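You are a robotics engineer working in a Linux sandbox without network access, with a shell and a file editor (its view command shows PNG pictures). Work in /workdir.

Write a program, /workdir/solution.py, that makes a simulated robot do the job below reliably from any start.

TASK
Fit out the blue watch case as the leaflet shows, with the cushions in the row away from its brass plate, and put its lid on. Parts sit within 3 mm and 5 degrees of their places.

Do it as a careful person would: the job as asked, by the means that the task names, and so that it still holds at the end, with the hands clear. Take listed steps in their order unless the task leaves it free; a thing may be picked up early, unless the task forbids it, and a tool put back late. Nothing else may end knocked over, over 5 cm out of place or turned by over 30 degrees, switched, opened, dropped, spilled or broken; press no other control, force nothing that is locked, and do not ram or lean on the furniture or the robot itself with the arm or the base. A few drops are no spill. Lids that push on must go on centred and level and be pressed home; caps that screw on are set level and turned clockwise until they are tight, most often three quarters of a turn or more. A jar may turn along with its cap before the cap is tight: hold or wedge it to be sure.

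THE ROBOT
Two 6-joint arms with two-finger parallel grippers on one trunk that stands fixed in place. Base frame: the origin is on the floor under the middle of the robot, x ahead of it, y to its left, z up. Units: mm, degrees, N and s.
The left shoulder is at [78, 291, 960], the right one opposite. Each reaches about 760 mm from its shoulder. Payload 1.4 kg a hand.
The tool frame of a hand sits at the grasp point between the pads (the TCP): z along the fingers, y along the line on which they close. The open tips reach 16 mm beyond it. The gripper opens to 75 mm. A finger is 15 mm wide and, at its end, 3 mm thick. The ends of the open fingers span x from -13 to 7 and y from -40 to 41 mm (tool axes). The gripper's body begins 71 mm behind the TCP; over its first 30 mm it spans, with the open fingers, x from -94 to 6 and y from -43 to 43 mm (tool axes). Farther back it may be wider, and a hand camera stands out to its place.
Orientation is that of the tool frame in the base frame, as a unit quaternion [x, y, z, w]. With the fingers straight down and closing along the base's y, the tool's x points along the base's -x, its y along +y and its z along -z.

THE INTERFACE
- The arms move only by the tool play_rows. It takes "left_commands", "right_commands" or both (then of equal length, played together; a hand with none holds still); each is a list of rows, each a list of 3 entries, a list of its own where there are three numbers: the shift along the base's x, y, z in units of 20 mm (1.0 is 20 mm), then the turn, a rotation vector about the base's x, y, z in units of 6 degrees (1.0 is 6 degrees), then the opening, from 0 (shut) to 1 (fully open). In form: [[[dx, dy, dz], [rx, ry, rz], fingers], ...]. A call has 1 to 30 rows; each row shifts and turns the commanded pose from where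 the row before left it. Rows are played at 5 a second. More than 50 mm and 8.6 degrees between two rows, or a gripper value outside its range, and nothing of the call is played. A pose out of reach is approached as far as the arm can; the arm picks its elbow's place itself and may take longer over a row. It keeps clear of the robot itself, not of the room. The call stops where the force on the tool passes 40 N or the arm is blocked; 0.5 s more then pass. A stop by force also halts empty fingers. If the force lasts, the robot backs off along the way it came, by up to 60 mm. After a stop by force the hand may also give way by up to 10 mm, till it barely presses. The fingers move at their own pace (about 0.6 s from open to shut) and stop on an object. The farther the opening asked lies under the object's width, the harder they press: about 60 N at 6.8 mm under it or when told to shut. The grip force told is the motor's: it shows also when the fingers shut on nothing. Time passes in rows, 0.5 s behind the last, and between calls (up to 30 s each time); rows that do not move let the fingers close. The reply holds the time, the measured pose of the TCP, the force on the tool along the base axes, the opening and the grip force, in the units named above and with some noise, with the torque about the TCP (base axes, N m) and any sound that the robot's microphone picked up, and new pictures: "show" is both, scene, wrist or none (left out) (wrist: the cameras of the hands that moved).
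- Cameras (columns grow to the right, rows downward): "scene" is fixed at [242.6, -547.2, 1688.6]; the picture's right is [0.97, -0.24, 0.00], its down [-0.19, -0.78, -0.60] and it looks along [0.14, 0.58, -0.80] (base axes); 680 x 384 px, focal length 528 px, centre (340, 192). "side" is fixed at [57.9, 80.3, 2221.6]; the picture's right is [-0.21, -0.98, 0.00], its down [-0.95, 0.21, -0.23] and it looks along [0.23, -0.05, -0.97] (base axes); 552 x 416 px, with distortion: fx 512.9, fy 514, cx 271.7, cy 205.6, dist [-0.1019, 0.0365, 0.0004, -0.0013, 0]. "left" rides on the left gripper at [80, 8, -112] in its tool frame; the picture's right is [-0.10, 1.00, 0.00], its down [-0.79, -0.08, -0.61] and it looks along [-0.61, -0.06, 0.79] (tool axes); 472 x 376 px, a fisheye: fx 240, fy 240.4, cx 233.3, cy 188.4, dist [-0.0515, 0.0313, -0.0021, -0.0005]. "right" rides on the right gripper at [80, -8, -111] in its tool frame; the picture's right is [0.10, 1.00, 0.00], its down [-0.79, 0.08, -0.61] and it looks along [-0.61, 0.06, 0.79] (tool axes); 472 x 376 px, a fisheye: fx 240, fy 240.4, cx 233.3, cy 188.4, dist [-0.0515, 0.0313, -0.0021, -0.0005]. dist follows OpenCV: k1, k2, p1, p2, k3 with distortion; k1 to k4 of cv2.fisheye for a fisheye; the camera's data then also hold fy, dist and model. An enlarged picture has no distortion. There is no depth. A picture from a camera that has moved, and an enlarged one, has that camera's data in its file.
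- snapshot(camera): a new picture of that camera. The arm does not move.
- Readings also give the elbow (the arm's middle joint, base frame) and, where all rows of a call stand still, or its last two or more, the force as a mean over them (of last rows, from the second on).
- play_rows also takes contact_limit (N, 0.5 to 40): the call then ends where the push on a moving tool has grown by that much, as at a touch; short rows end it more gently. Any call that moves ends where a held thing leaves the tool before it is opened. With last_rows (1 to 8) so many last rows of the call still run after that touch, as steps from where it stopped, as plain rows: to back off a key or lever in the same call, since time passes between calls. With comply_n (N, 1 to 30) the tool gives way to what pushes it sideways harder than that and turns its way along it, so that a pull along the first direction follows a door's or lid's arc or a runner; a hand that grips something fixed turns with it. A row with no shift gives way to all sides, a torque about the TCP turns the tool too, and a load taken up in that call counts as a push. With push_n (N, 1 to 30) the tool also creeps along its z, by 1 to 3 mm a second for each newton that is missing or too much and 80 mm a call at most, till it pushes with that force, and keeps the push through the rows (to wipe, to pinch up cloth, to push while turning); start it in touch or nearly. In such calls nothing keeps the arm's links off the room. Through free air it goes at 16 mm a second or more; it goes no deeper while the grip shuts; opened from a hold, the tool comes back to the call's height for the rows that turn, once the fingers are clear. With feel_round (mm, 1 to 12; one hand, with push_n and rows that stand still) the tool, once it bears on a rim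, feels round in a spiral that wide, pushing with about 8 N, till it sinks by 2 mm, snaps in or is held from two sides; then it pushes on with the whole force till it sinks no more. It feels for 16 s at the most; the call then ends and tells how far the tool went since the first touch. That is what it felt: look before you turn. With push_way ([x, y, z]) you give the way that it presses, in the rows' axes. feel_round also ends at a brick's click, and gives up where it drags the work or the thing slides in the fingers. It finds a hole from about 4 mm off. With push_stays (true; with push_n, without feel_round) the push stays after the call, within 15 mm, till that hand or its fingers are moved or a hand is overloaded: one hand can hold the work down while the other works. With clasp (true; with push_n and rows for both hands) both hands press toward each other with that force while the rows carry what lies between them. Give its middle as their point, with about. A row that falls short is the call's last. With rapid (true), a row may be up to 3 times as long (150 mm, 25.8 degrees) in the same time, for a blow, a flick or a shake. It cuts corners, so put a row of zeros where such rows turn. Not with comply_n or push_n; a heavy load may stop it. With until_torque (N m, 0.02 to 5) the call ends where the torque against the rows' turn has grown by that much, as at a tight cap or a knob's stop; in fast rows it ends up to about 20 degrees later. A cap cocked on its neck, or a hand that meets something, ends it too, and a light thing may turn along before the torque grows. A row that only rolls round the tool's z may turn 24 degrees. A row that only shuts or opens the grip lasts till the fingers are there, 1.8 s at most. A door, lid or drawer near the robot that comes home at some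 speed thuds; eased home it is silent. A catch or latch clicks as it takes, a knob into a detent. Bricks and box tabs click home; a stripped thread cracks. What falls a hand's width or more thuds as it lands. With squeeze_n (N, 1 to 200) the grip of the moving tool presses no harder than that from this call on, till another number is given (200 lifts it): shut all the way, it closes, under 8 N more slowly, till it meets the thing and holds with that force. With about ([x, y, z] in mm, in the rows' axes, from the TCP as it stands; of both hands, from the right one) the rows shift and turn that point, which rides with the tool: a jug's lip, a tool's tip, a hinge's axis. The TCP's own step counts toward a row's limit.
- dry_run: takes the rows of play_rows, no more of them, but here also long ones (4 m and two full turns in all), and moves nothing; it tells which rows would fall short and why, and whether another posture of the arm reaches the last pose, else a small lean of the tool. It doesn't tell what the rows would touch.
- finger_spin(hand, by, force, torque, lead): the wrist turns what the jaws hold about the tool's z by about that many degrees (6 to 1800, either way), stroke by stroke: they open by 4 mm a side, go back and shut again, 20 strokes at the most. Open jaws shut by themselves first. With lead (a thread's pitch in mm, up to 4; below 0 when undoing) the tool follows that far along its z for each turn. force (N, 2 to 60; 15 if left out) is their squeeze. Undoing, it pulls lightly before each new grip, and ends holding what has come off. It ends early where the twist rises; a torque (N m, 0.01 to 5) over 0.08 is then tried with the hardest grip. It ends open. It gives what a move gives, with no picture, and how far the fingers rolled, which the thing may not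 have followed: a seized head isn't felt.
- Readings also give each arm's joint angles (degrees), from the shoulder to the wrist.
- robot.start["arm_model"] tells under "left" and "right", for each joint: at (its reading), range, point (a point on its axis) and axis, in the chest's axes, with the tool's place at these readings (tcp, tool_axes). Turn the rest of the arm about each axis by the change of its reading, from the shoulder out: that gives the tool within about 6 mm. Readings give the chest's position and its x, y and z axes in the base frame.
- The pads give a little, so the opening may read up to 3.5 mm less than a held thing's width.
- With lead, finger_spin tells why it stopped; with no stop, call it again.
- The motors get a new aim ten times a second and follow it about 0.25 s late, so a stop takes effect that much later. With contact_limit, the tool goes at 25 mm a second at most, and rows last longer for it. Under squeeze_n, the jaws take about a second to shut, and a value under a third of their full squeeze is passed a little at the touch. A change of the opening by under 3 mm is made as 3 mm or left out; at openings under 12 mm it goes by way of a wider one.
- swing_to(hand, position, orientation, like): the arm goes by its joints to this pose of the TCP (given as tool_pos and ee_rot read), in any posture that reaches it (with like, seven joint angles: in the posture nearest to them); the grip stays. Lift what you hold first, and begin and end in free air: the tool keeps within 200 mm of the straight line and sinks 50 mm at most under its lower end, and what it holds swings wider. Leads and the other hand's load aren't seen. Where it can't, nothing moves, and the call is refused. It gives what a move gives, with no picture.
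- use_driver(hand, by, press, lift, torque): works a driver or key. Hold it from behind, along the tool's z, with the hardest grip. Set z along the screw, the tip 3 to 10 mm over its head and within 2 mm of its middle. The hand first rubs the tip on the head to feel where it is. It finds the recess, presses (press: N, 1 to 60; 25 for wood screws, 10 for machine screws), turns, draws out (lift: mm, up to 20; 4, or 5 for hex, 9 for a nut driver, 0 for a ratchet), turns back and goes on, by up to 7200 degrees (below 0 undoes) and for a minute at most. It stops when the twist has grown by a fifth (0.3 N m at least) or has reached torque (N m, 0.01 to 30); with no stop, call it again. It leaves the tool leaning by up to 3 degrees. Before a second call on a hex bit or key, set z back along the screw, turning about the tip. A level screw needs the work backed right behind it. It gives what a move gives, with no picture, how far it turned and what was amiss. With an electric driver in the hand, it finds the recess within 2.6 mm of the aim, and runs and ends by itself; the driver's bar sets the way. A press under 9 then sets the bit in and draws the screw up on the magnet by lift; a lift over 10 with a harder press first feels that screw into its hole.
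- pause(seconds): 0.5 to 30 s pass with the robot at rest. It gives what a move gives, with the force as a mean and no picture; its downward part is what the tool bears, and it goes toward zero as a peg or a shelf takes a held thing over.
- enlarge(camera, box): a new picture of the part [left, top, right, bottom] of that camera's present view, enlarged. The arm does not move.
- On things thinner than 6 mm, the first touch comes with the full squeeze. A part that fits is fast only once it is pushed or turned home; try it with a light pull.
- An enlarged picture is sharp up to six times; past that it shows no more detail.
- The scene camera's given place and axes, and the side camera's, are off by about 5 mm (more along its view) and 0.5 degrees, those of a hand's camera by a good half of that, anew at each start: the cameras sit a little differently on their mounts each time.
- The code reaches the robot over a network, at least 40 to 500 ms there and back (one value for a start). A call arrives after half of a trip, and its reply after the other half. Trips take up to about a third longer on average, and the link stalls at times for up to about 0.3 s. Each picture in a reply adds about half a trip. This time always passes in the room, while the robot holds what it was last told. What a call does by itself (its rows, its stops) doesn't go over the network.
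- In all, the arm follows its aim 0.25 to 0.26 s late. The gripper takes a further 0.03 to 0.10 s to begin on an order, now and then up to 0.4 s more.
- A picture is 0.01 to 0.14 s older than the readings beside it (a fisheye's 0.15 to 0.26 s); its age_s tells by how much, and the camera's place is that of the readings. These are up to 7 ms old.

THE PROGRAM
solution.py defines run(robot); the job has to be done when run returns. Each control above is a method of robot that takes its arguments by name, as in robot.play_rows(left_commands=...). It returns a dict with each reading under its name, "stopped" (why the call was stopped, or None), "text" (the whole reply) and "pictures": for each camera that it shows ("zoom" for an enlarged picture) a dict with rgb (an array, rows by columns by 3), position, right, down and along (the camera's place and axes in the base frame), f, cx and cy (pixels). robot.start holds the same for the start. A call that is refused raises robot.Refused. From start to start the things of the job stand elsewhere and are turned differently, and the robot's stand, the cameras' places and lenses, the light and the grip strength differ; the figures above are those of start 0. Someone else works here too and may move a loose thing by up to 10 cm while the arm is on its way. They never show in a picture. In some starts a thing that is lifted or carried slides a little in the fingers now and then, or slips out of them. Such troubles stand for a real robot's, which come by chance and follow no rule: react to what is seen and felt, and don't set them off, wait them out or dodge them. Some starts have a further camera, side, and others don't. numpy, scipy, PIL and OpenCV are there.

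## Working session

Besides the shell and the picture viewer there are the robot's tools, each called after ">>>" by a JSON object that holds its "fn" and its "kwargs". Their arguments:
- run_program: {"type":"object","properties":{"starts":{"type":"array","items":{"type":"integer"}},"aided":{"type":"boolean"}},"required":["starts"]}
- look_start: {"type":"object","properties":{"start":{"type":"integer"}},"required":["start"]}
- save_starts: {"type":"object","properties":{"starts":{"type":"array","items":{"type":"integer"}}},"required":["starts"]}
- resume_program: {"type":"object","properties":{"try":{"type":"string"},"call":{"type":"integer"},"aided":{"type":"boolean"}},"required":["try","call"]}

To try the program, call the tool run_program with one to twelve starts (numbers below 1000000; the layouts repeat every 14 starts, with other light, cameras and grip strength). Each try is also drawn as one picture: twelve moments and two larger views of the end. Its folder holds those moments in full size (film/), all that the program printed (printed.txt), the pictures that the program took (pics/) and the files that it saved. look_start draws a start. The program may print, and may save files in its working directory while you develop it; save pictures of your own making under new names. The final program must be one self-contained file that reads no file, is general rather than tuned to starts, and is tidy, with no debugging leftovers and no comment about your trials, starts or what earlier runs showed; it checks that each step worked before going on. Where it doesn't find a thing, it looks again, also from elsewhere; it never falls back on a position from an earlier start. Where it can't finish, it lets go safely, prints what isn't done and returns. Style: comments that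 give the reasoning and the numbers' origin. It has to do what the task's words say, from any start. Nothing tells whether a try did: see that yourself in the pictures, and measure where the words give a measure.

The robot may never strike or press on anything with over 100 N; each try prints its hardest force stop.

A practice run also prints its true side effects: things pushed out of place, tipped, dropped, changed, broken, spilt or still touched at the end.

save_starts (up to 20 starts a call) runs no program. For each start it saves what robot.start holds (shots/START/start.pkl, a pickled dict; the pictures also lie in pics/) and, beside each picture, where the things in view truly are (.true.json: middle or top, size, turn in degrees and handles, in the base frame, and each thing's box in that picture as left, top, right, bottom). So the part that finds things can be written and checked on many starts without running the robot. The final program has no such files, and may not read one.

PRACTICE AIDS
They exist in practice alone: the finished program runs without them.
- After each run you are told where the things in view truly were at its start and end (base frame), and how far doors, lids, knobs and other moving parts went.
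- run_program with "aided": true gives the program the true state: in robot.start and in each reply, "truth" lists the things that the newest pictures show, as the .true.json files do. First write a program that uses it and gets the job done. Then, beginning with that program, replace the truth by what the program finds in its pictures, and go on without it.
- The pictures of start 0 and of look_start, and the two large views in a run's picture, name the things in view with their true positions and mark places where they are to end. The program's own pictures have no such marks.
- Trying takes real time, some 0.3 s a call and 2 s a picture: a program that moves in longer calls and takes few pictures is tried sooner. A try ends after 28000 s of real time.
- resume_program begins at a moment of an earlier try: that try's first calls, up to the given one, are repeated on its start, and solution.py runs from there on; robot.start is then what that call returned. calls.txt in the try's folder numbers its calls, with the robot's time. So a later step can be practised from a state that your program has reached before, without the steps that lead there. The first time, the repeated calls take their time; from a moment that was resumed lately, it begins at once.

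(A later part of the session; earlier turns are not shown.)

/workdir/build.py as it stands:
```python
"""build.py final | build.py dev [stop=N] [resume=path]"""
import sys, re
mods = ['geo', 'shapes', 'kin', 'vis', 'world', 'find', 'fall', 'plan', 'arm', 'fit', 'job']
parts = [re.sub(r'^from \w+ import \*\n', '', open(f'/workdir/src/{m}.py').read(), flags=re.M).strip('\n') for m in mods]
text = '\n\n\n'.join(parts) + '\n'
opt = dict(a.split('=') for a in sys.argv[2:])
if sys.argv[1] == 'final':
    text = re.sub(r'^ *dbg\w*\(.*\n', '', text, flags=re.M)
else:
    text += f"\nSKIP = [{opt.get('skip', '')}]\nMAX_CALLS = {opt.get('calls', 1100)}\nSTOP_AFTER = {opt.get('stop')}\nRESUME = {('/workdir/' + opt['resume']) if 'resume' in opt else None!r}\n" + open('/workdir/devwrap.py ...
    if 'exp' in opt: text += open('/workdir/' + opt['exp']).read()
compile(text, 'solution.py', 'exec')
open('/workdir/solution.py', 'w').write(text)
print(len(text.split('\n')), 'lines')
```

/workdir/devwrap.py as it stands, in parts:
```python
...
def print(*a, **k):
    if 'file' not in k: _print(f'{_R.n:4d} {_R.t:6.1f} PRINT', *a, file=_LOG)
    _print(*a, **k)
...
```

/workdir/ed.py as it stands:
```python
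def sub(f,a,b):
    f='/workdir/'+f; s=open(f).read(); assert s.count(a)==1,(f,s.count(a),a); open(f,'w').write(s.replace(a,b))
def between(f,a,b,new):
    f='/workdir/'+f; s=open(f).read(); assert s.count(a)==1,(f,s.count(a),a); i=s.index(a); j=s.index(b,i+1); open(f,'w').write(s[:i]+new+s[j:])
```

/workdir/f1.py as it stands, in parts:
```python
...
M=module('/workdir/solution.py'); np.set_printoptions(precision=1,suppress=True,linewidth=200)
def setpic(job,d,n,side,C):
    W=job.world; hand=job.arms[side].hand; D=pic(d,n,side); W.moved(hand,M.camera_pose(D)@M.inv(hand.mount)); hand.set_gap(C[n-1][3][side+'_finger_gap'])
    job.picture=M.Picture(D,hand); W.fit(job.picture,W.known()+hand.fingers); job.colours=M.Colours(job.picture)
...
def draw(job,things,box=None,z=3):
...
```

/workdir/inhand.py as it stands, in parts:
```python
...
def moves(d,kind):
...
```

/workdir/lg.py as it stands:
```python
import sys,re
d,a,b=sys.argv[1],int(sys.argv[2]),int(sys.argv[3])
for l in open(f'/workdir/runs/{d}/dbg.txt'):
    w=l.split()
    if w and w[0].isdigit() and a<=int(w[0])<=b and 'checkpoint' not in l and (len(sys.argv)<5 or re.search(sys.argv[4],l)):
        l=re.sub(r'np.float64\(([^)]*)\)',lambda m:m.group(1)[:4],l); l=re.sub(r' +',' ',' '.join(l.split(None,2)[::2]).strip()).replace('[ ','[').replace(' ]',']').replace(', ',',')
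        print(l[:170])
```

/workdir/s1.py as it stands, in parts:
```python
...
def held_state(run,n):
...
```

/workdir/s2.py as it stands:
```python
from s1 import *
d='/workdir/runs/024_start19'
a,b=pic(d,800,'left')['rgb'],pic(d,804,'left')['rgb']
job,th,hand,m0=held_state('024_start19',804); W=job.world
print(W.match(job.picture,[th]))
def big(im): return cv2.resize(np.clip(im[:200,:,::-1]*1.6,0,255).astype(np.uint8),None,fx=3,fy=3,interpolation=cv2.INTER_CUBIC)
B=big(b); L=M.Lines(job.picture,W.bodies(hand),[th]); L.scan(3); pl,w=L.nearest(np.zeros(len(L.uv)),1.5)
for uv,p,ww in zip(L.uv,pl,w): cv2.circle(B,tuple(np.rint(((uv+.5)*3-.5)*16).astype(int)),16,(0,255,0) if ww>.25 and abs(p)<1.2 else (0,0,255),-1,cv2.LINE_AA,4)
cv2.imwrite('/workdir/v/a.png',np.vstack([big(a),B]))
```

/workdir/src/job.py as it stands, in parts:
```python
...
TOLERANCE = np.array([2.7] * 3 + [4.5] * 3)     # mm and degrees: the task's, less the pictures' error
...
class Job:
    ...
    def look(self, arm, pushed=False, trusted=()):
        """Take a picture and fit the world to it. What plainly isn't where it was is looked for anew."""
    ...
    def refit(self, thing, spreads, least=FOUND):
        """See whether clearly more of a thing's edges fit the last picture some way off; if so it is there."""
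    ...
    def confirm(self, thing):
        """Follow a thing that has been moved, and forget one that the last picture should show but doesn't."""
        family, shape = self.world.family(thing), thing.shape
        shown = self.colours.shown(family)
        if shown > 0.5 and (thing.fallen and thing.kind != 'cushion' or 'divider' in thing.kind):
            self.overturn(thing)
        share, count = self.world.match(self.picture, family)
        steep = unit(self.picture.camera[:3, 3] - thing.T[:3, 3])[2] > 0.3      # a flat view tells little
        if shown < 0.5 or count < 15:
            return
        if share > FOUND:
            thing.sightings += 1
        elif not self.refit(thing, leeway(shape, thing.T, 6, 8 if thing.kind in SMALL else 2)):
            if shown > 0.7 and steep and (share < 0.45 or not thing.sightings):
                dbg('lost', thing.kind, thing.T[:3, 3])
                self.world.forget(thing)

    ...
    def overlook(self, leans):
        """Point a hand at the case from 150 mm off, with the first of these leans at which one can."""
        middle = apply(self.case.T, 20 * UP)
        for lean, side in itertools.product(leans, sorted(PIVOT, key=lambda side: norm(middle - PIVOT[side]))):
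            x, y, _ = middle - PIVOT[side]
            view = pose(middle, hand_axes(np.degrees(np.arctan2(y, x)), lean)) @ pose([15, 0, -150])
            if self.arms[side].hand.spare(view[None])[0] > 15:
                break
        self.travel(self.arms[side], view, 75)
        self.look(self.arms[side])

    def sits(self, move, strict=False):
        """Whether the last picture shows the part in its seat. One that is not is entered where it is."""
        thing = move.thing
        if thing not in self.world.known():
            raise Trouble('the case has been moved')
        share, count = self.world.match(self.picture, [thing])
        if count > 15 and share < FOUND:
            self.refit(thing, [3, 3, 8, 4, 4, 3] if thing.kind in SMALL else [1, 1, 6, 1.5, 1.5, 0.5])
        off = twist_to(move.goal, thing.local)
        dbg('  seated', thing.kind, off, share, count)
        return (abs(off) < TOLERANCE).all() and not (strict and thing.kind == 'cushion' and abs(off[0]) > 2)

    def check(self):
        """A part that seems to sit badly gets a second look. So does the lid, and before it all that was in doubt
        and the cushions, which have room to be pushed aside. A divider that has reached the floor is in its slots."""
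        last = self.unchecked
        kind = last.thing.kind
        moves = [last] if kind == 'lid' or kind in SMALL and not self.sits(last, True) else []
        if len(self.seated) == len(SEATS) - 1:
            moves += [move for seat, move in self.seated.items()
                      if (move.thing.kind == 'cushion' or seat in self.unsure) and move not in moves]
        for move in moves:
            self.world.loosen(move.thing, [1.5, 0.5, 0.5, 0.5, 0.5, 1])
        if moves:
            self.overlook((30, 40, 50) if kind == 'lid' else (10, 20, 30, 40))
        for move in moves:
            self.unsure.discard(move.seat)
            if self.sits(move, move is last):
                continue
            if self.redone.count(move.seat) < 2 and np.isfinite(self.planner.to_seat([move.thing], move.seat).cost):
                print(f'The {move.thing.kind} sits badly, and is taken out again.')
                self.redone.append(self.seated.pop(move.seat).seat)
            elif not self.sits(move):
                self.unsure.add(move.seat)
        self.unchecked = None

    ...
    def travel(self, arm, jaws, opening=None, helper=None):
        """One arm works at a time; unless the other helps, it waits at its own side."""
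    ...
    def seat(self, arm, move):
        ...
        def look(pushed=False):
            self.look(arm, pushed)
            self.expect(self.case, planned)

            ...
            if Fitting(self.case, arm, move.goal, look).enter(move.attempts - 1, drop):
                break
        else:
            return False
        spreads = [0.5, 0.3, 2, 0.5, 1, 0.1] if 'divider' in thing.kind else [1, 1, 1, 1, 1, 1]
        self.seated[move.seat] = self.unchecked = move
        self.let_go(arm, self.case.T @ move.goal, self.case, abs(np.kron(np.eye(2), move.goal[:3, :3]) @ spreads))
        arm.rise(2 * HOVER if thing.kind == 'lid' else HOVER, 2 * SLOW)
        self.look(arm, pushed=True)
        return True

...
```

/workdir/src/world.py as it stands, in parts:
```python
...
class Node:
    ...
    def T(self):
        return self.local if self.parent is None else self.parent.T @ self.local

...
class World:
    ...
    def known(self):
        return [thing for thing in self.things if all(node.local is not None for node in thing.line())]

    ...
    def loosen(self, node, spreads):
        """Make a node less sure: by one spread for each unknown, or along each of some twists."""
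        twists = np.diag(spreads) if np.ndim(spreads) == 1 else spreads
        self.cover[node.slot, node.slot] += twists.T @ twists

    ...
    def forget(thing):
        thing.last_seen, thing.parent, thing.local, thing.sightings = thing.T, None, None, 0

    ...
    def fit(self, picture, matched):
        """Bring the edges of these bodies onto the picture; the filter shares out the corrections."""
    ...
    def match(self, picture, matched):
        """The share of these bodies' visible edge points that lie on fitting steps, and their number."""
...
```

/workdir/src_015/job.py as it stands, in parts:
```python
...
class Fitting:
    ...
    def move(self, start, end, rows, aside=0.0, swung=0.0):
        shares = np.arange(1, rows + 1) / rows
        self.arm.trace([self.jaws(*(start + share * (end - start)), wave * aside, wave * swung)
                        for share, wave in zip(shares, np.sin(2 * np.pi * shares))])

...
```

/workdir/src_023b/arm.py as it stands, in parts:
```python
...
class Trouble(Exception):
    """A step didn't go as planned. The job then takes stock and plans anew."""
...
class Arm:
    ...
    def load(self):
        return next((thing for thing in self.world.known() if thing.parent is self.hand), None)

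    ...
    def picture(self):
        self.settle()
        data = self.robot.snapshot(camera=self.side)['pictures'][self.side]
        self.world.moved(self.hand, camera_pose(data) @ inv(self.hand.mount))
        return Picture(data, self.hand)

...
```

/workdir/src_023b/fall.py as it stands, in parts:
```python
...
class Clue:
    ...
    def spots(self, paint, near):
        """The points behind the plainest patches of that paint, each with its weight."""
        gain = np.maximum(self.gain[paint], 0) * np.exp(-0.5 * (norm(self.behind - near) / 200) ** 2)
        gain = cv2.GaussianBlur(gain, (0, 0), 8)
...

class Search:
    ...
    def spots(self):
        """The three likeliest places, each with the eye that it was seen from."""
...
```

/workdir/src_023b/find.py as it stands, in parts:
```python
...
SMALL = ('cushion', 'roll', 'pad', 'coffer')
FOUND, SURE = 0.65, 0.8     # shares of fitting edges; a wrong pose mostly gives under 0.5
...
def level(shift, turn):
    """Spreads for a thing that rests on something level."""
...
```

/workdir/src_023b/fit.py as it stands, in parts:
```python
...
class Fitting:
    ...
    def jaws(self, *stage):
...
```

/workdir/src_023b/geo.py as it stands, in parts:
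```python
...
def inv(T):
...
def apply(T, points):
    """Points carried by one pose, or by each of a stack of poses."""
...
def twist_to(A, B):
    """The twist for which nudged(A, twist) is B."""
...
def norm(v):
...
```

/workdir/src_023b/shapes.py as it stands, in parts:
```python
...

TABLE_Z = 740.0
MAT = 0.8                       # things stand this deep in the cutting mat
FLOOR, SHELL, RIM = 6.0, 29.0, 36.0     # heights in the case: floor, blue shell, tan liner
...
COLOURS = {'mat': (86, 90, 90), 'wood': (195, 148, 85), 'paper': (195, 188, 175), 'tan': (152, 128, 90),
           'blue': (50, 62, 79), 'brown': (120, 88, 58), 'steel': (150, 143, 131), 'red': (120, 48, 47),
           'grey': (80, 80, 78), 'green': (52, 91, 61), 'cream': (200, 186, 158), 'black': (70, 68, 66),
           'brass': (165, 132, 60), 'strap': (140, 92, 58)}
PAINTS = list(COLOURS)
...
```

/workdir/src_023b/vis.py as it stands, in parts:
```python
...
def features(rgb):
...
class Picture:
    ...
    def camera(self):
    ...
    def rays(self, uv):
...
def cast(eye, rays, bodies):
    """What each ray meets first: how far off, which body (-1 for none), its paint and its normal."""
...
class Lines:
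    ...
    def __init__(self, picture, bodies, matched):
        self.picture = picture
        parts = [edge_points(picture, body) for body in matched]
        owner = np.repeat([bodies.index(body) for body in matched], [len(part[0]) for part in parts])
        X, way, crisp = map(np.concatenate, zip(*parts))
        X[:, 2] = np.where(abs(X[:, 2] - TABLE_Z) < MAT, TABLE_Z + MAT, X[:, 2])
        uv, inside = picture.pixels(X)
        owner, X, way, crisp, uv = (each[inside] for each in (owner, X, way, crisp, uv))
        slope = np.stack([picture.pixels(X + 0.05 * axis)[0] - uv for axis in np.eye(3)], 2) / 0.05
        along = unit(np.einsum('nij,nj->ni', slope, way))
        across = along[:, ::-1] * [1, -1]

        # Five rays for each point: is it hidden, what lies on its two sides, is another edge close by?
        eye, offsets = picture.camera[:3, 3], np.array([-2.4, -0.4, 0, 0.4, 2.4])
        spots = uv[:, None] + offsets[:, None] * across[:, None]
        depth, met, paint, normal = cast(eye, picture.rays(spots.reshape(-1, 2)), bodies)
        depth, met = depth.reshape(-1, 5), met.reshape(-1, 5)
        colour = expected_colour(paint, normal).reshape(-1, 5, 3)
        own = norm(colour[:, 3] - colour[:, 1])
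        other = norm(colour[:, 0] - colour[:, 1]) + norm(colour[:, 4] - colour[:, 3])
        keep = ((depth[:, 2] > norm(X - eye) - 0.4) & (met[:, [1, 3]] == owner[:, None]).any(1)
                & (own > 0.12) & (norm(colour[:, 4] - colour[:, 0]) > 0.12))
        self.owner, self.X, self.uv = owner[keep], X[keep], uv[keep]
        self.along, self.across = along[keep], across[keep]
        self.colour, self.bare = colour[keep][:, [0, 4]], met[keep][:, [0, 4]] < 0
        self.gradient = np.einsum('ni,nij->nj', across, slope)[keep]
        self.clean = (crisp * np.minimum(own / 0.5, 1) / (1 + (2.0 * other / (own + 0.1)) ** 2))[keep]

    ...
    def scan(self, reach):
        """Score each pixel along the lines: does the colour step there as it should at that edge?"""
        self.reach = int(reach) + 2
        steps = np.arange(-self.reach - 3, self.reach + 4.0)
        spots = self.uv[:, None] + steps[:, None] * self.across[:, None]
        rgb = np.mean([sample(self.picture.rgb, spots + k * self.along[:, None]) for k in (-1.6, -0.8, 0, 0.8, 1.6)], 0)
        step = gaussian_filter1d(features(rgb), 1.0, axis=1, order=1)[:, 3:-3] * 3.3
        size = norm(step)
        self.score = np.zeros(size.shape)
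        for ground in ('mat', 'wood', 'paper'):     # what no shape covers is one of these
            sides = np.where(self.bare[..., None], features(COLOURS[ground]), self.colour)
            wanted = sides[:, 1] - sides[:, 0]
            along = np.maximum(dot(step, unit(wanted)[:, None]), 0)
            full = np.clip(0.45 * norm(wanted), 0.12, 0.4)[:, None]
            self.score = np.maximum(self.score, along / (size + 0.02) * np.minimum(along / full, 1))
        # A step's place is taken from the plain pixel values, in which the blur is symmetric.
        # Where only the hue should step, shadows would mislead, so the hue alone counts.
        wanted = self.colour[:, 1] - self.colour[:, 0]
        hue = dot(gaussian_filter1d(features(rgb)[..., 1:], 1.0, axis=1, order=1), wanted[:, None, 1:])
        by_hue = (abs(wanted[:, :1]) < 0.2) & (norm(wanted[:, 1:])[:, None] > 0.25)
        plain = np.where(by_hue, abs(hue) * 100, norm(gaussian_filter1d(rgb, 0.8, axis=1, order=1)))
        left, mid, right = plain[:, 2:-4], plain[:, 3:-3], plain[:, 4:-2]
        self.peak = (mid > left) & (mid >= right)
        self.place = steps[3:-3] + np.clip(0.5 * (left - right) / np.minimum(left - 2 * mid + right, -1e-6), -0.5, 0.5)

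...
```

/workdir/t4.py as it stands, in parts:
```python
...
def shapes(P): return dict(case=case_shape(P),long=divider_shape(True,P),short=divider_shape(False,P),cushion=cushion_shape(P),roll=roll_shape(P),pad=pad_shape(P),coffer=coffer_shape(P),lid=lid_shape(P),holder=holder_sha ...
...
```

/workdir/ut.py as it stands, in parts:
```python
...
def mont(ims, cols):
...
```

View /workdir/v/a.png

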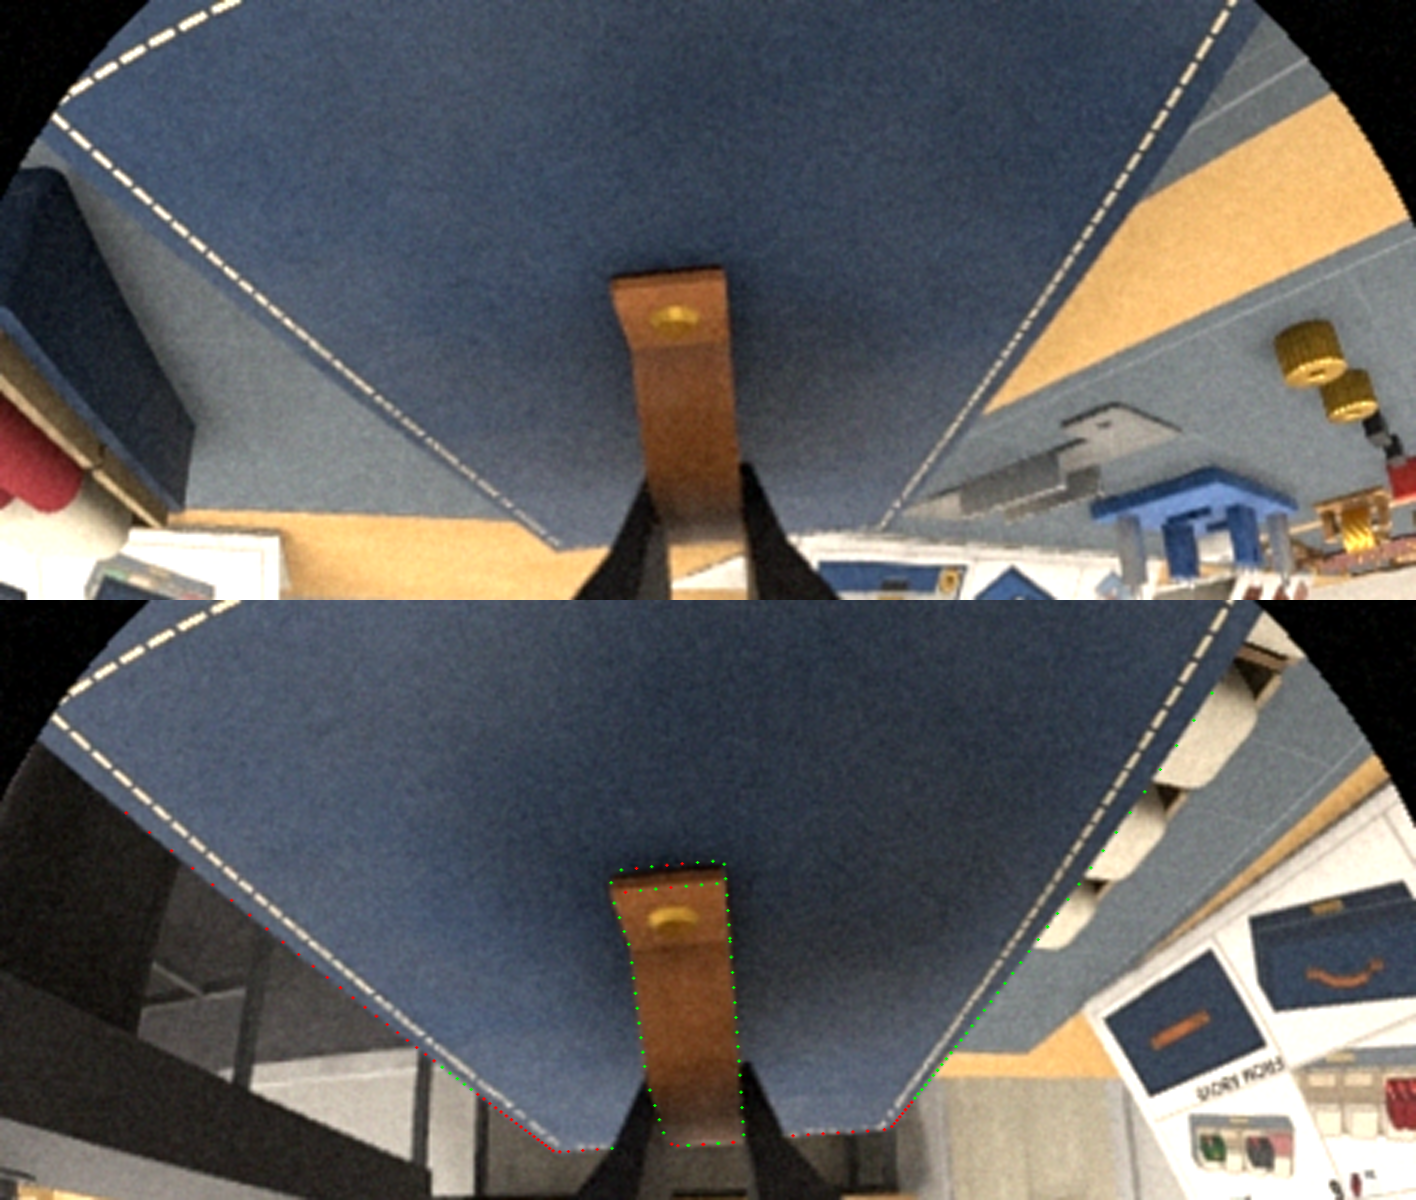

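```bash
cd /workdir; grep -h "seated lid" runs/0{19,20,21,22,24}_*/dbg.txt | cut -c12-130; grep -h -A30 "MOVE lid" runs/0{20,21,22,24}_*/dbg.txt | grep " held " | sed 's/.*(//' | cut -d, -f1 | tr '\n' ' '; cat > /tmp/e1.py <<'EOF'
from ed import *
sub('src/shapes.py', "'brass': (165, 132, 60), 'strap': (140, 92, 58)}", "'brass': (165, 132, 60), 'strap': (140, 92, 58), 'floor': (30, 30, 30)}")
sub('src/vis.py', '''        depth, met, paint, normal = cast(eye, picture.rays(spots.reshape(-1, 2)), bodies)
        depth, met = depth.reshape(-1, 5), met.reshape(-1, 5)
''', '''        rays = picture.rays(spots.reshape(-1, 2))
        depth, met, paint, normal = cast(eye, rays, bodies)
        off_table = ((depth > 700) | (eye[0] + rays[:, 0] * depth < TABLE_FRONT)).reshape(-1, 5)
        depth, met = depth.reshape(-1, 5), met.reshape(-1, 5)
''')
sub('src/vis.py', '''        self.gradient = np''', '''        self.afar = self.bare & off_table[keep][:, [0, 4]]
        self.gradient = np''')
sub('src/vis.py', '''        for ground in ('mat', 'wood', 'paper'):     # what no shape covers is one of these
            sides = np.where(self.bare[..., None], features(COLOURS[ground]), self.colour)
''', '''        # What no shape covers is one of these.
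        for ground, where in (('mat', self.bare), ('wood', self.bare), ('paper', self.bare), ('floor', self.afar)):
            sides = np.where(where[..., None], features(COLOURS[ground]), self.colour)
''')
sub('src/shapes.py', "TABLE_Z = 740.0\n", "TABLE_Z, TABLE_FRONT = 740.0, 250.0\n")
sub('src/job.py', '''            if shown > 0.7 and steep and (share < 0.45 or not thing.sightings):
''', '''            covered = self.parts[-1].local is None      # a lost lid may lie on it
            if shown > 0.7 and steep and (share < 0.45 and not covered or not thing.sightings):
''')
sub('src/job.py', '''        self.travel(self.arms[side], view, 75)
        self.look(self.arms[side])

    def sits''', '''        self.travel(self.arms[side], view, 75)
        self.look(self.arms[side], trusted=[self.case])

    def sits''')
between('src/job.py', '''        if thing not in self.world.known():
            raise Trouble('the case has been moved')''', "        off = twist_to(move.goal, thing.local)", '''        share, count = self.world.match(self.picture, [thing])
        if count > 15 and share < (SURE if thing.kind == 'lid' else FOUND):
            if not self.refit(thing, [3, 3, 8, 4, 4, 3] if thing.kind in SMALL else [4, 4, 5, 6, 3, 1.5]):
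                self.confirm(self.case)
        if self.case.local is None:
            raise Trouble('the case has been moved')
''')
sub('src/job.py', '''        self.look(arm, pushed=True)
        return True''', '''        self.look(arm, pushed=True, trusted=[self.case])
        return True''')
EOF
PYTHONPATH=/workdir python3 /tmp/e1.py; python3 build.py dev calls=1500; python3 s2.py; python3 s1.py 024_start19:804
```

```text
   seated lid [ 0.  -0.2  0.7  0.1  0.1 -0.2] 0.87 188.93
   seated lid [ 0.3  0.1  0.1 -0.1 -0.2 -0.1] 0.83 190.95
   seated lid [ 0.2 -0.2  0.3 -0.4 -0.   0.3] 0.84 192.26
   seated lid [ 0.   0.4  0.3 -0.  -0.1 -0.2] 0.8 183.12
   seated lid [ 0.4  0.2  0.4 -0.1  0.2  0.1] 0.92 185.33
   seated lid [ 1.2  0.2 -0.2 -0.6 -0.  -0.4] 0.82 186.93
   seated lid [ 0.2  0.1  0.3 -0.1 -0.2  0.2] 0.88 196.75
   seated lid [ 0.2  0.3  0.3  0.1 -0.2  0.1] 0.85 198.7
   seated lid [ 0.1  0.6  0.2 -0.3 -0.3  0.3] 0.71 181.86
   seated lid [-0.6 -0.2  0.7 -0.2 -0.  -0.1] 0.79 189.31
   seated lid [ 5.6  5.1  4.2 -9.   3.6  0.5] 0.88 205.73
   seated lid [ 0.2  0.4  0.4  0.1 -0.1  0.1] 0.91 190.96
   seated lid [ 0.1  0.2  0.4 -0.1 -0.1  0.1] 0.87 191.2
   seated lid [ 0.3  0.7  0.2  0.2 -0.3 -0. ] 0.86 185.93
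   seated lid [-0.   0.2  0.4 -0.2  0.1  0.3] 0.81 184.64
   seated lid [ 0.1  0.1  0.3  0.1 -0.2  0.1] 0.89 193.52
   seated lid [ 0.2 -0.1  0.2 -0.1 -0.1  0.2] 0.87 203.73
0.88 0.89 0.88 0.39 0.62 0.83 0.93 0.92 0.73 0.92 0.9 0.84 0.87 0.91 0.77 0.92 0.93 left hand): the held thing left the tool; the commanded pose is now the measured one left hand): the held thing left the tool; the commanded pose is now the measured one. 0.84 0.91 0.88 0.71 0.92 0.93 0.93 0.98 0.99 0.75 0.75 0.74 0.7 left hand): the held thing left the tool; the commanded pose is now the measured one left hand): the held thing left the tool; the commanded pose is now the measured one. 0.57 0.66 0.66 0.82 0.95 0.94 0.66 0.73 0.77 0.8 0.87 0.9 0.78 0.9 0.9 0.91 0.98 0.98 2187 lines
(np.float64(0.8198757763975155), np.float64(161.0))
024_start19:804 lid before [0.89, 161.0] down [6.8 0.5 7.3]
    0.84 158 tip shift [ 0.6  0.1 -0.5] turn [-0.1  0.  -0.1]
    0.83 162 tip shift [ 0.1  0.  -0. ] turn [-0.1  0.  -0.1]
    0.83 159 tip shift [ 0.6  0.1 -0.5] turn [-0.1  0.  -0.1]
    0.83 161 tip shift [ 0.2  0.  -0.2] turn [-0.1  0.  -0.1]
```

```bash
cd /workdir; cat > s3.py <<'EOF'
from f1 import *
d='/workdir/runs/024_start19'; C={c[0]:c for c in pickle.load(open(d+'/calls.pkl','rb'))}
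M.dbg=lambda *a:print('   ',*a); M.dbg_refit=lambda t,*a:print('    refit',t.kind,np.round(a[:5],2).tolist())
ims=[]
for seed in range(4):
    job=load(M,d,838); W=job.world; W.rng=np.random.default_rng(seed); job.case.local=job.case.last_seen; job.case.sightings=5
    setpic(job,d,838,C[838][2]['camera'],C)
    try: print(job.sits(job.unchecked,True), W.match(job.picture,[job.parts[-1]]), W.match(job.picture,[job.case]), job.case.T[:3,3])
    except Exception as e: print(e); continue
    ims.append(draw(job,[job.parts[-1],job.case],150,2))
cv2.imwrite('/workdir/v/a.png',mont(ims,2))
EOF
python3 s3.py
```

```text
    refit lid [1.0, 0.16, 201.27, 0.86, 203.15]
      seated lid [ 5.6  2.9  7.7 -8.6  4.1  1.5] 0.15978084169162798 201.26964474277074
False (np.float64(0.855804749388632), np.float64(203.15365878930314)) (np.float64(0.7391183502408094), np.float64(216.6029048581014)) [564.8 146.4 739.2]
    refit lid [1.0, 0.16, 201.27, 0.86, 206.19]
      seated lid [ 5.6  2.8  7.7 -8.7  4.1  1.5] 0.15978084169162798 201.26964474277074
False (np.float64(0.8609149402886708), np.float64(206.19063381687744)) (np.float64(0.739094110172431), np.float64(216.61000878323415)) [564.8 146.4 739.2]
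    refit lid [1.0, 0.16, 201.27, 0.86, 204.04]
      seated lid [ 5.6  2.8  7.8 -8.6  4.1  1.5] 0.15978084169162798 201.26964474277074
False (np.float64(0.864032315287383), np.float64(204.04153374372848)) (np.float64(0.7391183502408094), np.float64(216.6029048581014)) [564.8 146.4 739.2]
    refit lid [1.0, 0.16, 201.27, 0.86, 203.15]
      seated lid [ 5.6  2.9  7.7 -8.6  4.1  1.5] 0.15978084169162798 201.26964474277074
False (np.float64(0.8610998438161098), np.float64(203.15365878930314)) (np.float64(0.7391183502408094), np.float64(216.6029048581014)) [564.8 146.4 739.2]
```

View /workdir/v/a.png

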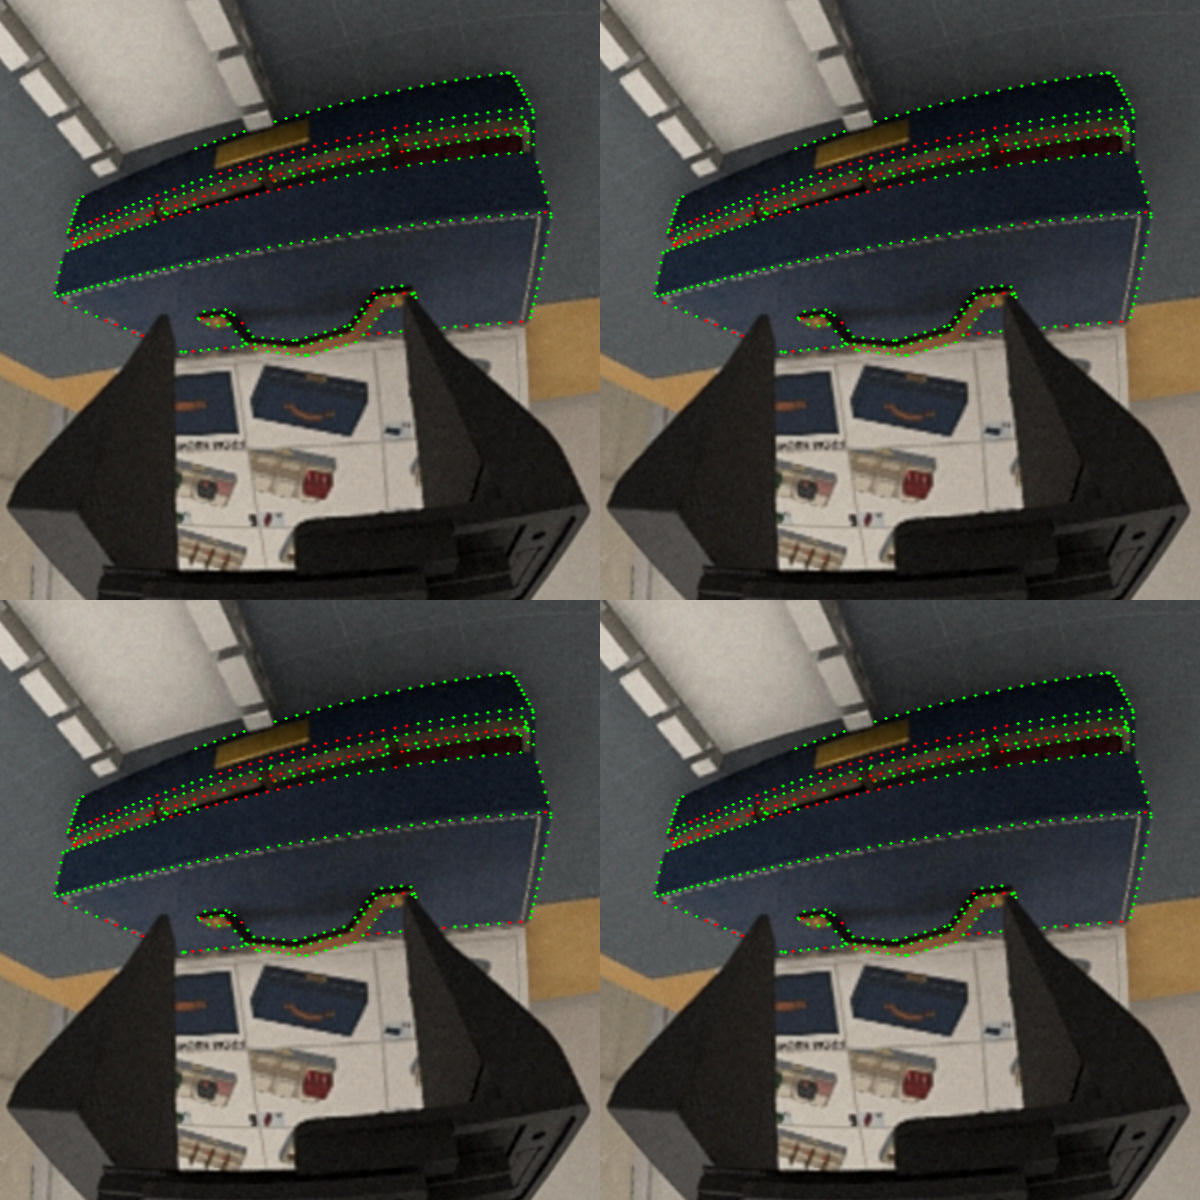

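```bash
cd /workdir; grep -h -E "seated cushion|sits badly" runs/024_start24/dbg.txt | cut -c1-120; echo; for s in 18 23 26 27 29 31; do echo == $s; grep -h -E "seated cushion" runs/024_start$s/dbg.txt | awk '{printf "%s:%s%s ", $1,$5,$6}'; echo; grep -h -E "PRINT|lost|search|overturn|SOUND" runs/024_start$s/dbg.txt | cut -c1-150; done; python3 lg.py 024_start24 370 440 'MOVE|sink|held|seated|level|gap'
```

```text
 310  588.5   seated cushion [-0.2 -1.1  0.2  1.7  0.2 -0.1] 0.9 31.93
 366  690.5   seated cushion [ 0.3 -1.1 -0.   1.9  0.  -0.2] 0.92 30.8
 421  795.6   seated cushion [ 1.6 -1.1 -0.1  1.7  0.6  0.4] 0.94 31.44
 475  899.1   seated cushion [-1.  -0.6 -0.3  1.8 -0.6 -0.6] 0.86 35.73
 723 1363.6   seated cushion [-0.4  0.  -0.8  1.9  0.7 -0.4] 0.87 27.95
 723 1363.6   seated cushion [ 0.5  0.4 -1.1  2.4  0.4  0.1] 0.88 26.52
 723 1363.6   seated cushion [ 2.1  0.1 -0.9  2.1  0.4  0.3] 0.92 31.63
 723 1363.6   seated cushion [-0.6  0.3 -0.9  1.9 -0.5 -0.5] 0.97 21.27

== 18
236:[-0.-1. 292:[0.3 348:[-0.9-1.2 428:[-0.6-0.5 699:[0. 699:[-0.10.3 699:[-1.10. 699:[0.1 
 355  630.9 PRINT Setback: stopped in row 2 (right hand): the held thing left the tool; the commanded pose is now the measured one.
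 362  640.8 lost cushion [709.7 -55.1 739.2]
 362  640.8 PRINT Setback: the cushion has been moved.
 745 1290.1 PRINT The case is fitted out and its lid is on.
== 23
302:[0.3 357:[-1.7-0.8 393:[-0.3-0.4 427:[-0.4-0.4 701:[-0.20.1 701:[-1.9-0.1 701:[-0.20.1 701:[-0.60.1 
  21   43.7 lost coffer [ 365.8 -251.2  740. ]
 746 1406.1 PRINT The case is fitted out and its lid is on.
== 26
302:[-0.7-1. 358:[0.6 415:[-0.3-0.5 468:[0. 794:[-1.-0.1 794:[0.7 794:[-0.-0.3 794:[1.1 
 486  923.7 PRINT Setback: stopped in row 5 (left hand): the held thing left the tool; the commanded pose is now the measured one.
 488  926.4 PRINT The roll has slipped out of the hand.
 840 1583.5 PRINT The case is fitted out and its lid is on.
== 27
279:[-0.3-1.1 334:[-0.4-0.9 394:[0.1 432:[-0.8-0.8 657:[-0.3-0.1 657:[-0.30.1 657:[0.9 657:[-0.2-0.1 
  13   27.8 lost coffer [ 402.5 -155.8  740. ]
 702 1232.0 PRINT The case is fitted out and its lid is on.
== 29
282:[0.6 338:[0.8 395:[-0.-1.3 468:[-0.8-0.4 746:[0.3 746:[0.3 746:[-0.0. 746:[0.1 
   7   14.5 lost case [630.4 194.1 740. ]
  18   35.3 lost coffer [ 358.2 -106.8  740. ]
 793 1275.8 PRINT The case is fitted out and its lid is on.
== 31
274:[-0.1-0.8 329:[0.1 383:[-0.2-0.6 459:[1.6 707:[-0.0.3 707:[0.1 707:[0.1 707:[3.3 746:[-0.4-0.4 749:[-0.20. 749:[-0.10.1 749:[0. 749:[-0.70.1 
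  20   36.8 lost coffer [392.4 -52.  740. ]
 404  675.0 lost cushion [485.1  -2.7 740. ]
 407  680.6 lost coffer [391.2 -52.3 740.1]
 412  691.2 search coffer 2 10 0.7 [392.3 -53.  760.9] [ 0.  0. 10.]
 416  703.2 lost coffer [392.9 -51.8 740. ]
 416  703.2 search coffer 3 8 0.66 [391.9 -51.7 761. ] [-0.  0. 10.]
 419  711.0 search coffer 4 9 0.7 [392.3 -51.5 761. ] [ 0.  0. 10.]
 707 1188.6 PRINT The cushion sits badly, and is taken out again.
 796 1330.1 PRINT The case is fitted out and its lid is on.
375 gap 40.3 44.0 in hand [-4.9 0.6 -1.9 -0.8 0.3 -0.6]
379 held [0. -0. -0.4 -0. 0. 0.] (0.6,46.91) gap 40.3
385 === MOVE cushion left lean 20 seat 6 cost 0.64 from [401.4 13.5 740.] to [30. 30. 6.] wall 1034
394 gap 40.6 44.0 in hand [0.6 0.3 -1.1 -0.5 -0.1 0.3]
398 held [-0.3 -0. 0.4 0. 0. -0.1] (0.65,52.23) gap 40.6
401 held [0. -0. 0.1 0. -0.1 -0.] (0.58,47.88) gap 40.6
410 held [0. -0. 0.1 0. -0. -0.] (0.51,45.18) gap 40.6
411 level True 26.72 [0. 0.] 2.5
417 sink 5.0 0.61 [0.3 0.3 6.3 0.2 -0.2 -0.1]
421 seated cushion [1.6 -1.1 -0.1 1.7 0.6 0.4] 0.94 31.44
421 === MOVE cushion right lean 28 seat None cost 4.62 from [617.9 -153.8 738.8] to [342.2 -190.5 740.] wall 1120
430 gap 40.8 44.0 in hand [-4.8 -0.5 -2.1 0.5 -5.6 3.1]
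434 held [0.1 0.1 0.6 0.1 0.1 0.] (0.6,43.09) gap 40.8
440 === MOVE cushion left lean 28 seat 7 cost 1.65 from [339.8 -187.3 740.1] to [90. 30. 6.] wall 1163
```

```bash
cd /workdir; cat > s4.py <<'EOF'
from f1 import *
import re
ims=[]
for run,n in [('024_start31',407),('024_start31',416),('024_start31',20),('024_start23',21),('024_start27',13),('024_start29',18),('024_start31',412),('024_start31',419)]:
    d='/workdir/runs/'+run; C={c[0]:c for c in pickle.load(open(d+'/calls.pkl','rb'))}
    cks=sorted(int(f[-8:-4]) for f in glob.glob(d+'/ck*.pkl'))
    job=load(M,d,[k for k in cks if k>n][0] if n<30 else 383); W=job.world
    for t in W.things:
        if isinstance(t.parent,M.Hand): W.forget(t)
    th=job.parts[-2]; W.loosen(th,M.level(2,2))
    setpic(job,d,n,C[n][2]['camera'],C); print(run,n,np.round(W.match(job.picture,[th]),2).tolist(),round(M.norm(job.picture.camera[:3,3]-th.T[:3,3])))
    ims.append(draw(job,[th],50,4))
cv2.imwrite('/workdir/v/a.png',mont(ims,4))
EOF
python3 s4.py; grep -h -B2 "lost coffer" runs/024_start{31,23,27,29}/dbg.txt | grep "refit no coffer" | cut -c1-120
```

```text
024_start31 407 [0.36, 44.45] 327
024_start31 416 [0.5, 62.06] 369
024_start31 20 [0.44, 43.93] 322
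024_start23 21 [0.51, 45.32] 338
024_start27 13 [0.1, 50.82] 344
024_start29 18 [0.15, 49.1] 306
024_start31 412 [0.93, 72.36] 381
024_start31 419 [0.87, 72.69] 387
  20   36.8 refit no coffer 1 (0.4, 43.93) (0.52, 43.93) [-5.3 -2.9 -0.  -0.  -0.   0.3]
 407  680.6 refit no coffer 16 (0.35, 42.5) (0.6, 39.11) [-4.9 -2.2 -0.   0.  -0.  -0.6]
 416  703.2 refit no coffer 0 (0.44, 60.06) (0.49, 63.06) [ 2.1 -0.4 -0.  -0.  -0.  -0.5]
  21   43.7 refit no coffer 0 (0.36, 44.03) (0.49, 44.03) [-4.  -2.3 -0.  -0.  -0.   0.9]
  13   27.8 refit no coffer 1 (0.12, 51.82) (0.52, 54.31) [-6.6 -0.9  0.  -0.   0.   0.1]
  18   35.3 refit no coffer 1 (0.14, 40.1) (0.48, 46.19) [-3.5  4.3  0.  -0.   0.   0. ]
```

View /workdir/v/a.png

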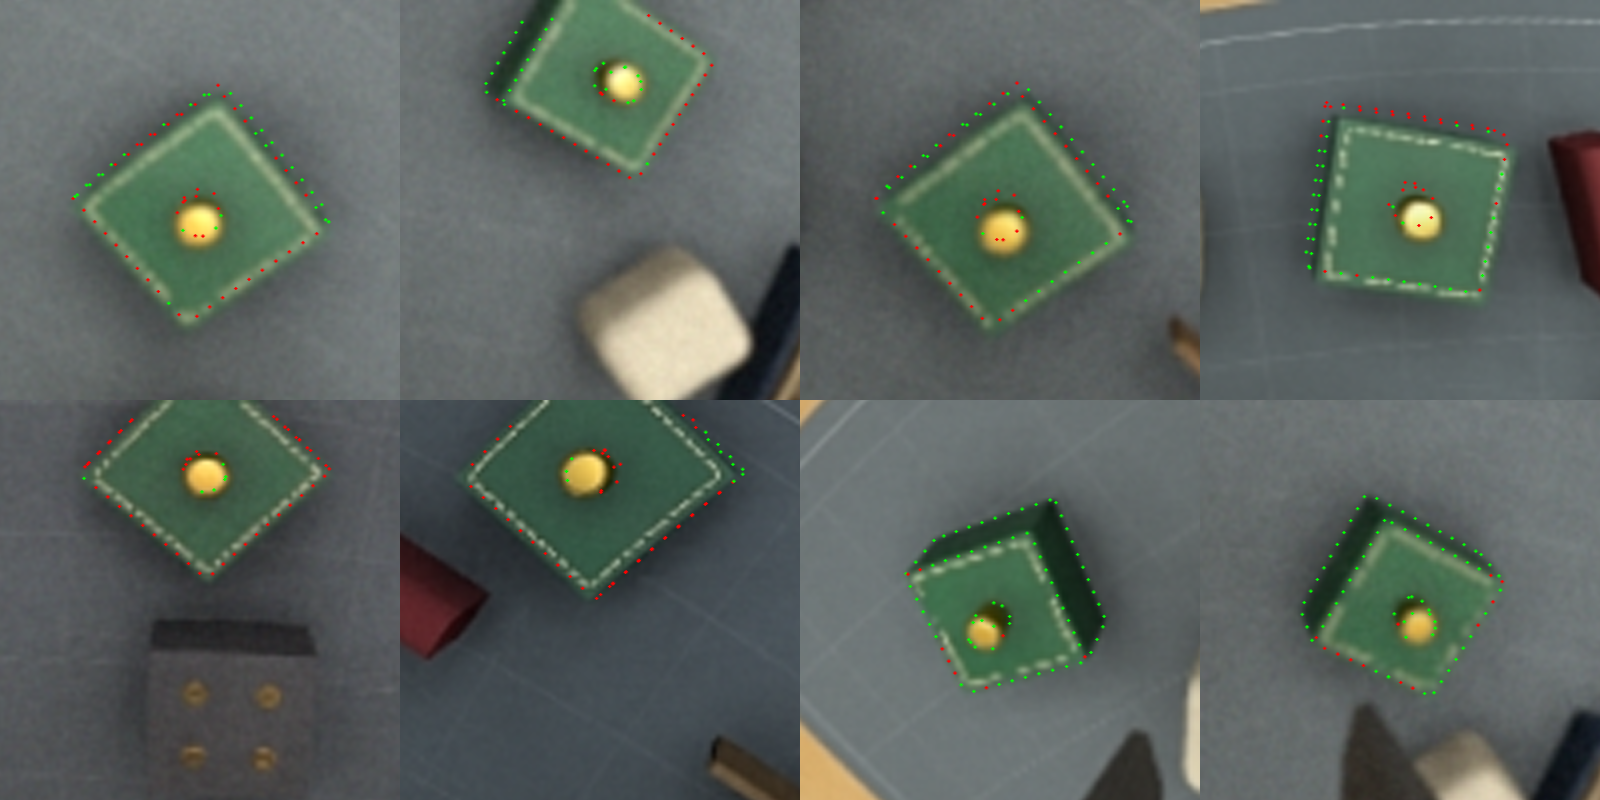

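```bash
cd /workdir; cat > s5.py <<'EOF'
from f1 import *
import re
M.dbg_refit=lambda *a:None
for green in [(52,91,61),(58,100,68),(64,108,76)]:
  M.COLOURS['green']=green; out=[]
  for run,n in [('024_start31',407),('024_start31',416),('024_start31',20),('024_start23',21),('024_start27',13),('024_start29',18),('024_start31',412),('024_start31',419)]:
    d='/workdir/runs/'+run; C={c[0]:c for c in pickle.load(open(d+'/calls.pkl','rb'))}
    cks=sorted(int(f[-8:-4]) for f in glob.glob(d+'/ck*.pkl'))
    job=load(M,d,[k for k in cks if k>n][0] if n<30 else 383); W=job.world
    for t in W.things:
        if isinstance(t.parent,M.Hand): W.forget(t)
    th=job.parts[-2]; W.loosen(th,M.level(2,2))
    setpic(job,d,n,C[n][2]['camera'],C); a=W.match(job.picture,[th])[0]; job.refit(th,M.level(6,8),0.3); out.append((round(a,2),round(W.match(job.picture,[th])[0],2)))
  print(green,np.array(out).tolist())
EOF
python3 s5.py
```

```text
(52, 91, 61) [[0.36, 0.61], [0.5, 0.5], [0.44, 0.44], [0.51, 0.51], [0.1, 0.56], [0.15, 0.57], [0.93, 0.93], [0.87, 0.87]]
(58, 100, 68) [[0.73, 0.73], [0.81, 0.81], [0.79, 0.79], [0.8, 0.8], [0.59, 0.59], [0.77, 0.77], [0.94, 0.94], [0.98, 0.98]]
(64, 108, 76) [[0.72, 0.72], [0.82, 0.82], [0.78, 0.78], [0.91, 0.91], [0.58, 0.58], [0.74, 0.74], [0.94, 0.94], [0.98, 0.98]]
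```

```bash
cd /workdir; cat > s6.py <<'EOF'
from s1 import *
from inhand import moves
for run in ['024_start18','024_start19','024_start23','024_start24','024_start26','024_start27','024_start29','024_start31','021_start15','021_start17']:
  for m in moves('/workdir/runs/'+run,'coffer')[-1:]:
    r=[]
    for green in [(52,91,61),(58,100,68)]:
        M.COLOURS['green']=green
        job,th,hand,m0=held_state(run,m['held'][0]); W=job.world; W.fit(job.picture,W.known()+hand.fingers); r.append((M.inv(hand.jaws.T)@th.T,m0[0],W.match(job.picture,[th])[0]))
    print(run,m['lean'],np.round([r[0][1:],r[1][1:]],2).tolist(),M.twist_to(r[0][0],r[1][0]),np.round(M.apply(r[1][0],[0,0,20.])[1],2))
EOF
python3 s6.py
```

```text
024_start18 28 [[0.89, 0.77], [0.87, 0.86]] [ 0.1 -0.1  0.5  0.1  0.6  0.1] -0.16
024_start19 28 [[0.88, 0.73], [0.93, 0.76]] [ 0.2 -0.   0.4  0.   0.6  0. ] -0.22
024_start23 28 [[0.87, 0.84], [0.87, 0.9]] [ 0.1  0.1  0.5 -0.   0.5 -0. ] 0.09
024_start24 20 [[0.93, 0.79], [0.86, 0.8]] [ 0.1  0.   0.2 -0.   0.3  0.1] -0.02
024_start26 42 [[0.83, 0.8], [0.89, 0.79]] [ 0.1 -0.   0.   0.   0.1  0. ] 0.14
024_start27 35 [[0.88, 0.81], [0.89, 0.84]] [ 0.   0.   0.  -0.   0.1 -0.1] -0.09
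024_start29 20 [[0.92, 0.78], [0.87, 0.79]] [ 0.1 -0.   0.3  0.   0.3  0. ] -0.06
024_start31 20 [[0.94, 0.75], [0.89, 0.67]] [ 0.1  0.   0.  -0.1  0.2  0.1] -0.14
021_start15 20 [[0.88, 0.82], [0.88, 0.85]] [ 0.   0.1  0.5 -0.1  0.4 -0. ] -0.12
021_start17 20 [[0.97, 0.85], [0.93, 0.79]] [0.1 0.  0.  0.  0.2 0.1] -0.02
```

```bash
cd /workdir; cat > /tmp/e1.py <<'EOF'
from ed import *
sub('src/shapes.py', "'green': (52, 91, 61)", "'green': (58, 100, 68)")
sub('src/job.py', "if self.sits(move, move is last):", "if self.sits(move, True):")
sub('src/job.py', '''        return (abs(off) < TOLERANCE).all() and not (strict and thing.kind == 'cushion' and abs(off[0]) > 2)
''', '''        if strict and thing.kind == 'cushion' and abs(off[0]) > 2:      # it may be up to 1 mm farther off than it seems
            return False
        return (abs(off) < TOLERANCE).all() and (thing.kind != 'lid' or self.world.match(self.picture, [thing])[0] > 0.5)
''')
EOF
PYTHONPATH=/workdir python3 /tmp/e1.py; python3 build.py dev calls=1500; python3 lg.py 024_start18 345 392 | grep -v step; python3 lg.py 024_start26 475 515 | grep -v step;  d=runs/024_start18; ls $d/o03[5-7]*; python3 - <<'EOF'
import pickle
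C=pickle.load(open('/workdir/runs/024_start18/calls.pkl','rb'))
for c in C[350:362]: print(c[0],c[1],c[3].get('right_finger_gap'),c[3].get('right_gripper_force'),c[3].get('right_tool_pos'),c[3].get('stopped'))
EOF
```

```text
2189 lines
348 seated cushion [-0.9 -1.2 0.1 1.8 -0.4 0.5] 0.89 28.45
348 === MOVE cushion right lean 54 seat None cost 9.4 from [710.3 -56. 739.1] to [358.5 -48.4 740.] wall 862
354 grip error [3.5 0.4 10.3 0.1 -0.6 -0.4] [0.8 -0. -0.]
355 STOPPED stopped in row 2 (right hand): the held thing left the tool; the commanded pose is now the measured one
355 PRINT Setback: stopped in row 2 (right hand): the held thing left the tool; the commanded pose is now the measured one.
359 === MOVE cushion right lean 54 seat None cost 8.79 from [709.9 -55.2 739.1] to [366.7 25.3 740.] wall 890
362 refit no cushion 23 (0.28,43.33) (0.52,51.81) [-0.4 2. 1.1 -3.1 3. -17.6]
362 lost cushion [709.7 -55.1 739.2]
362 PRINT Setback: the cushion has been moved.
372 === MOVE cushion right lean 60 seat None cost 8.58 from [709.7 -52.1 740.] to [357.2 -13. 740.] wall 915
377 grip error [-0.3 -1.1 2. 0.1 -0. 0.2] [-0.2 -0. 0.]
380 gap 38.9 44.0 in hand [-0.3 0.3 -0.7 0.2 0.3 -0.1]
384 held [-0.6 -0.1 0.1 -0.1 0.1 0.] (0.55,53.07) gap 38.9
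386 put down at [3.1 1.8 1.7 0.6 -0.1 -0.4]
391 refit TAKEN holder 15 (0.62,20.55) (0.78,23.87) [0.3 -0.7 -0.1 -0.2 -0. -0.3]
391 === MOVE cushion left lean 20 seat 7 cost 0.88 from [360.2 -10.7 740.] to [90. 30. 6.] wall 961
484 gap 17.6 18 in hand [-2. -0.2 -1.8 0.2 -0.2 -0.2]
486 STOPPED stopped in row 5 (left hand): the held thing left the tool; the commanded pose is now the measured one
486 PRINT Setback: stopped in row 5 (left hand): the held thing left the tool; the commanded pose is now the measured one.
488 PRINT The roll has slipped out of the hand.
499 === MOVE roll left lean 20 seat 8 cost 1.01 from [397. -67.6 740.] to [-108.6 -30. 6.] wall 1294
506 grip error [0.4 -0.3 2.4 -0.2 -0.1 -0.1] [0. 0. 0.]
511 gap 17.4 18 in hand [0.4 -0. -0.2 -0.2 0.1 -0.]
runs/024_start18/o0352.jpg
runs/024_start18/o0362.jpg
runs/024_start18/o0369.jpg
runs/024_start18/o0372.jpg
runs/024_start18/o0375.jpg
351 pause 70.4 0.1 [700.0, -52.7, 809.8] None
352 snapshot None None None None
353 play_rows 70.4 0.2 [691.5, -48.7, 785.4] None
354 play_rows 70.4 0.1 [698.8, -48.8, 783.7] None
355 play_rows 41.1 3.5 [698.1, -49.6, 780.6] stopped in row 2 (right hand): the held thing left the tool; the commanded pose is now the measured one
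356 pause 41.1 3.5 [698.1, -49.6, 780.5] None
357 pause 41.1 3.6 [698.2, -49.6, 780.5] None
358 pause 41.1 3.5 [698.2, -49.6, 780.6] None
359 play_rows 41.1 3.6 [696.6, -50.2, 822.7] None
360 play_rows 70.2 0.1 [695.0, -49.7, 819.0] None
361 pause 70.2 0.0 [695.0, -49.8, 818.8] None
362 snapshot None None None None
```

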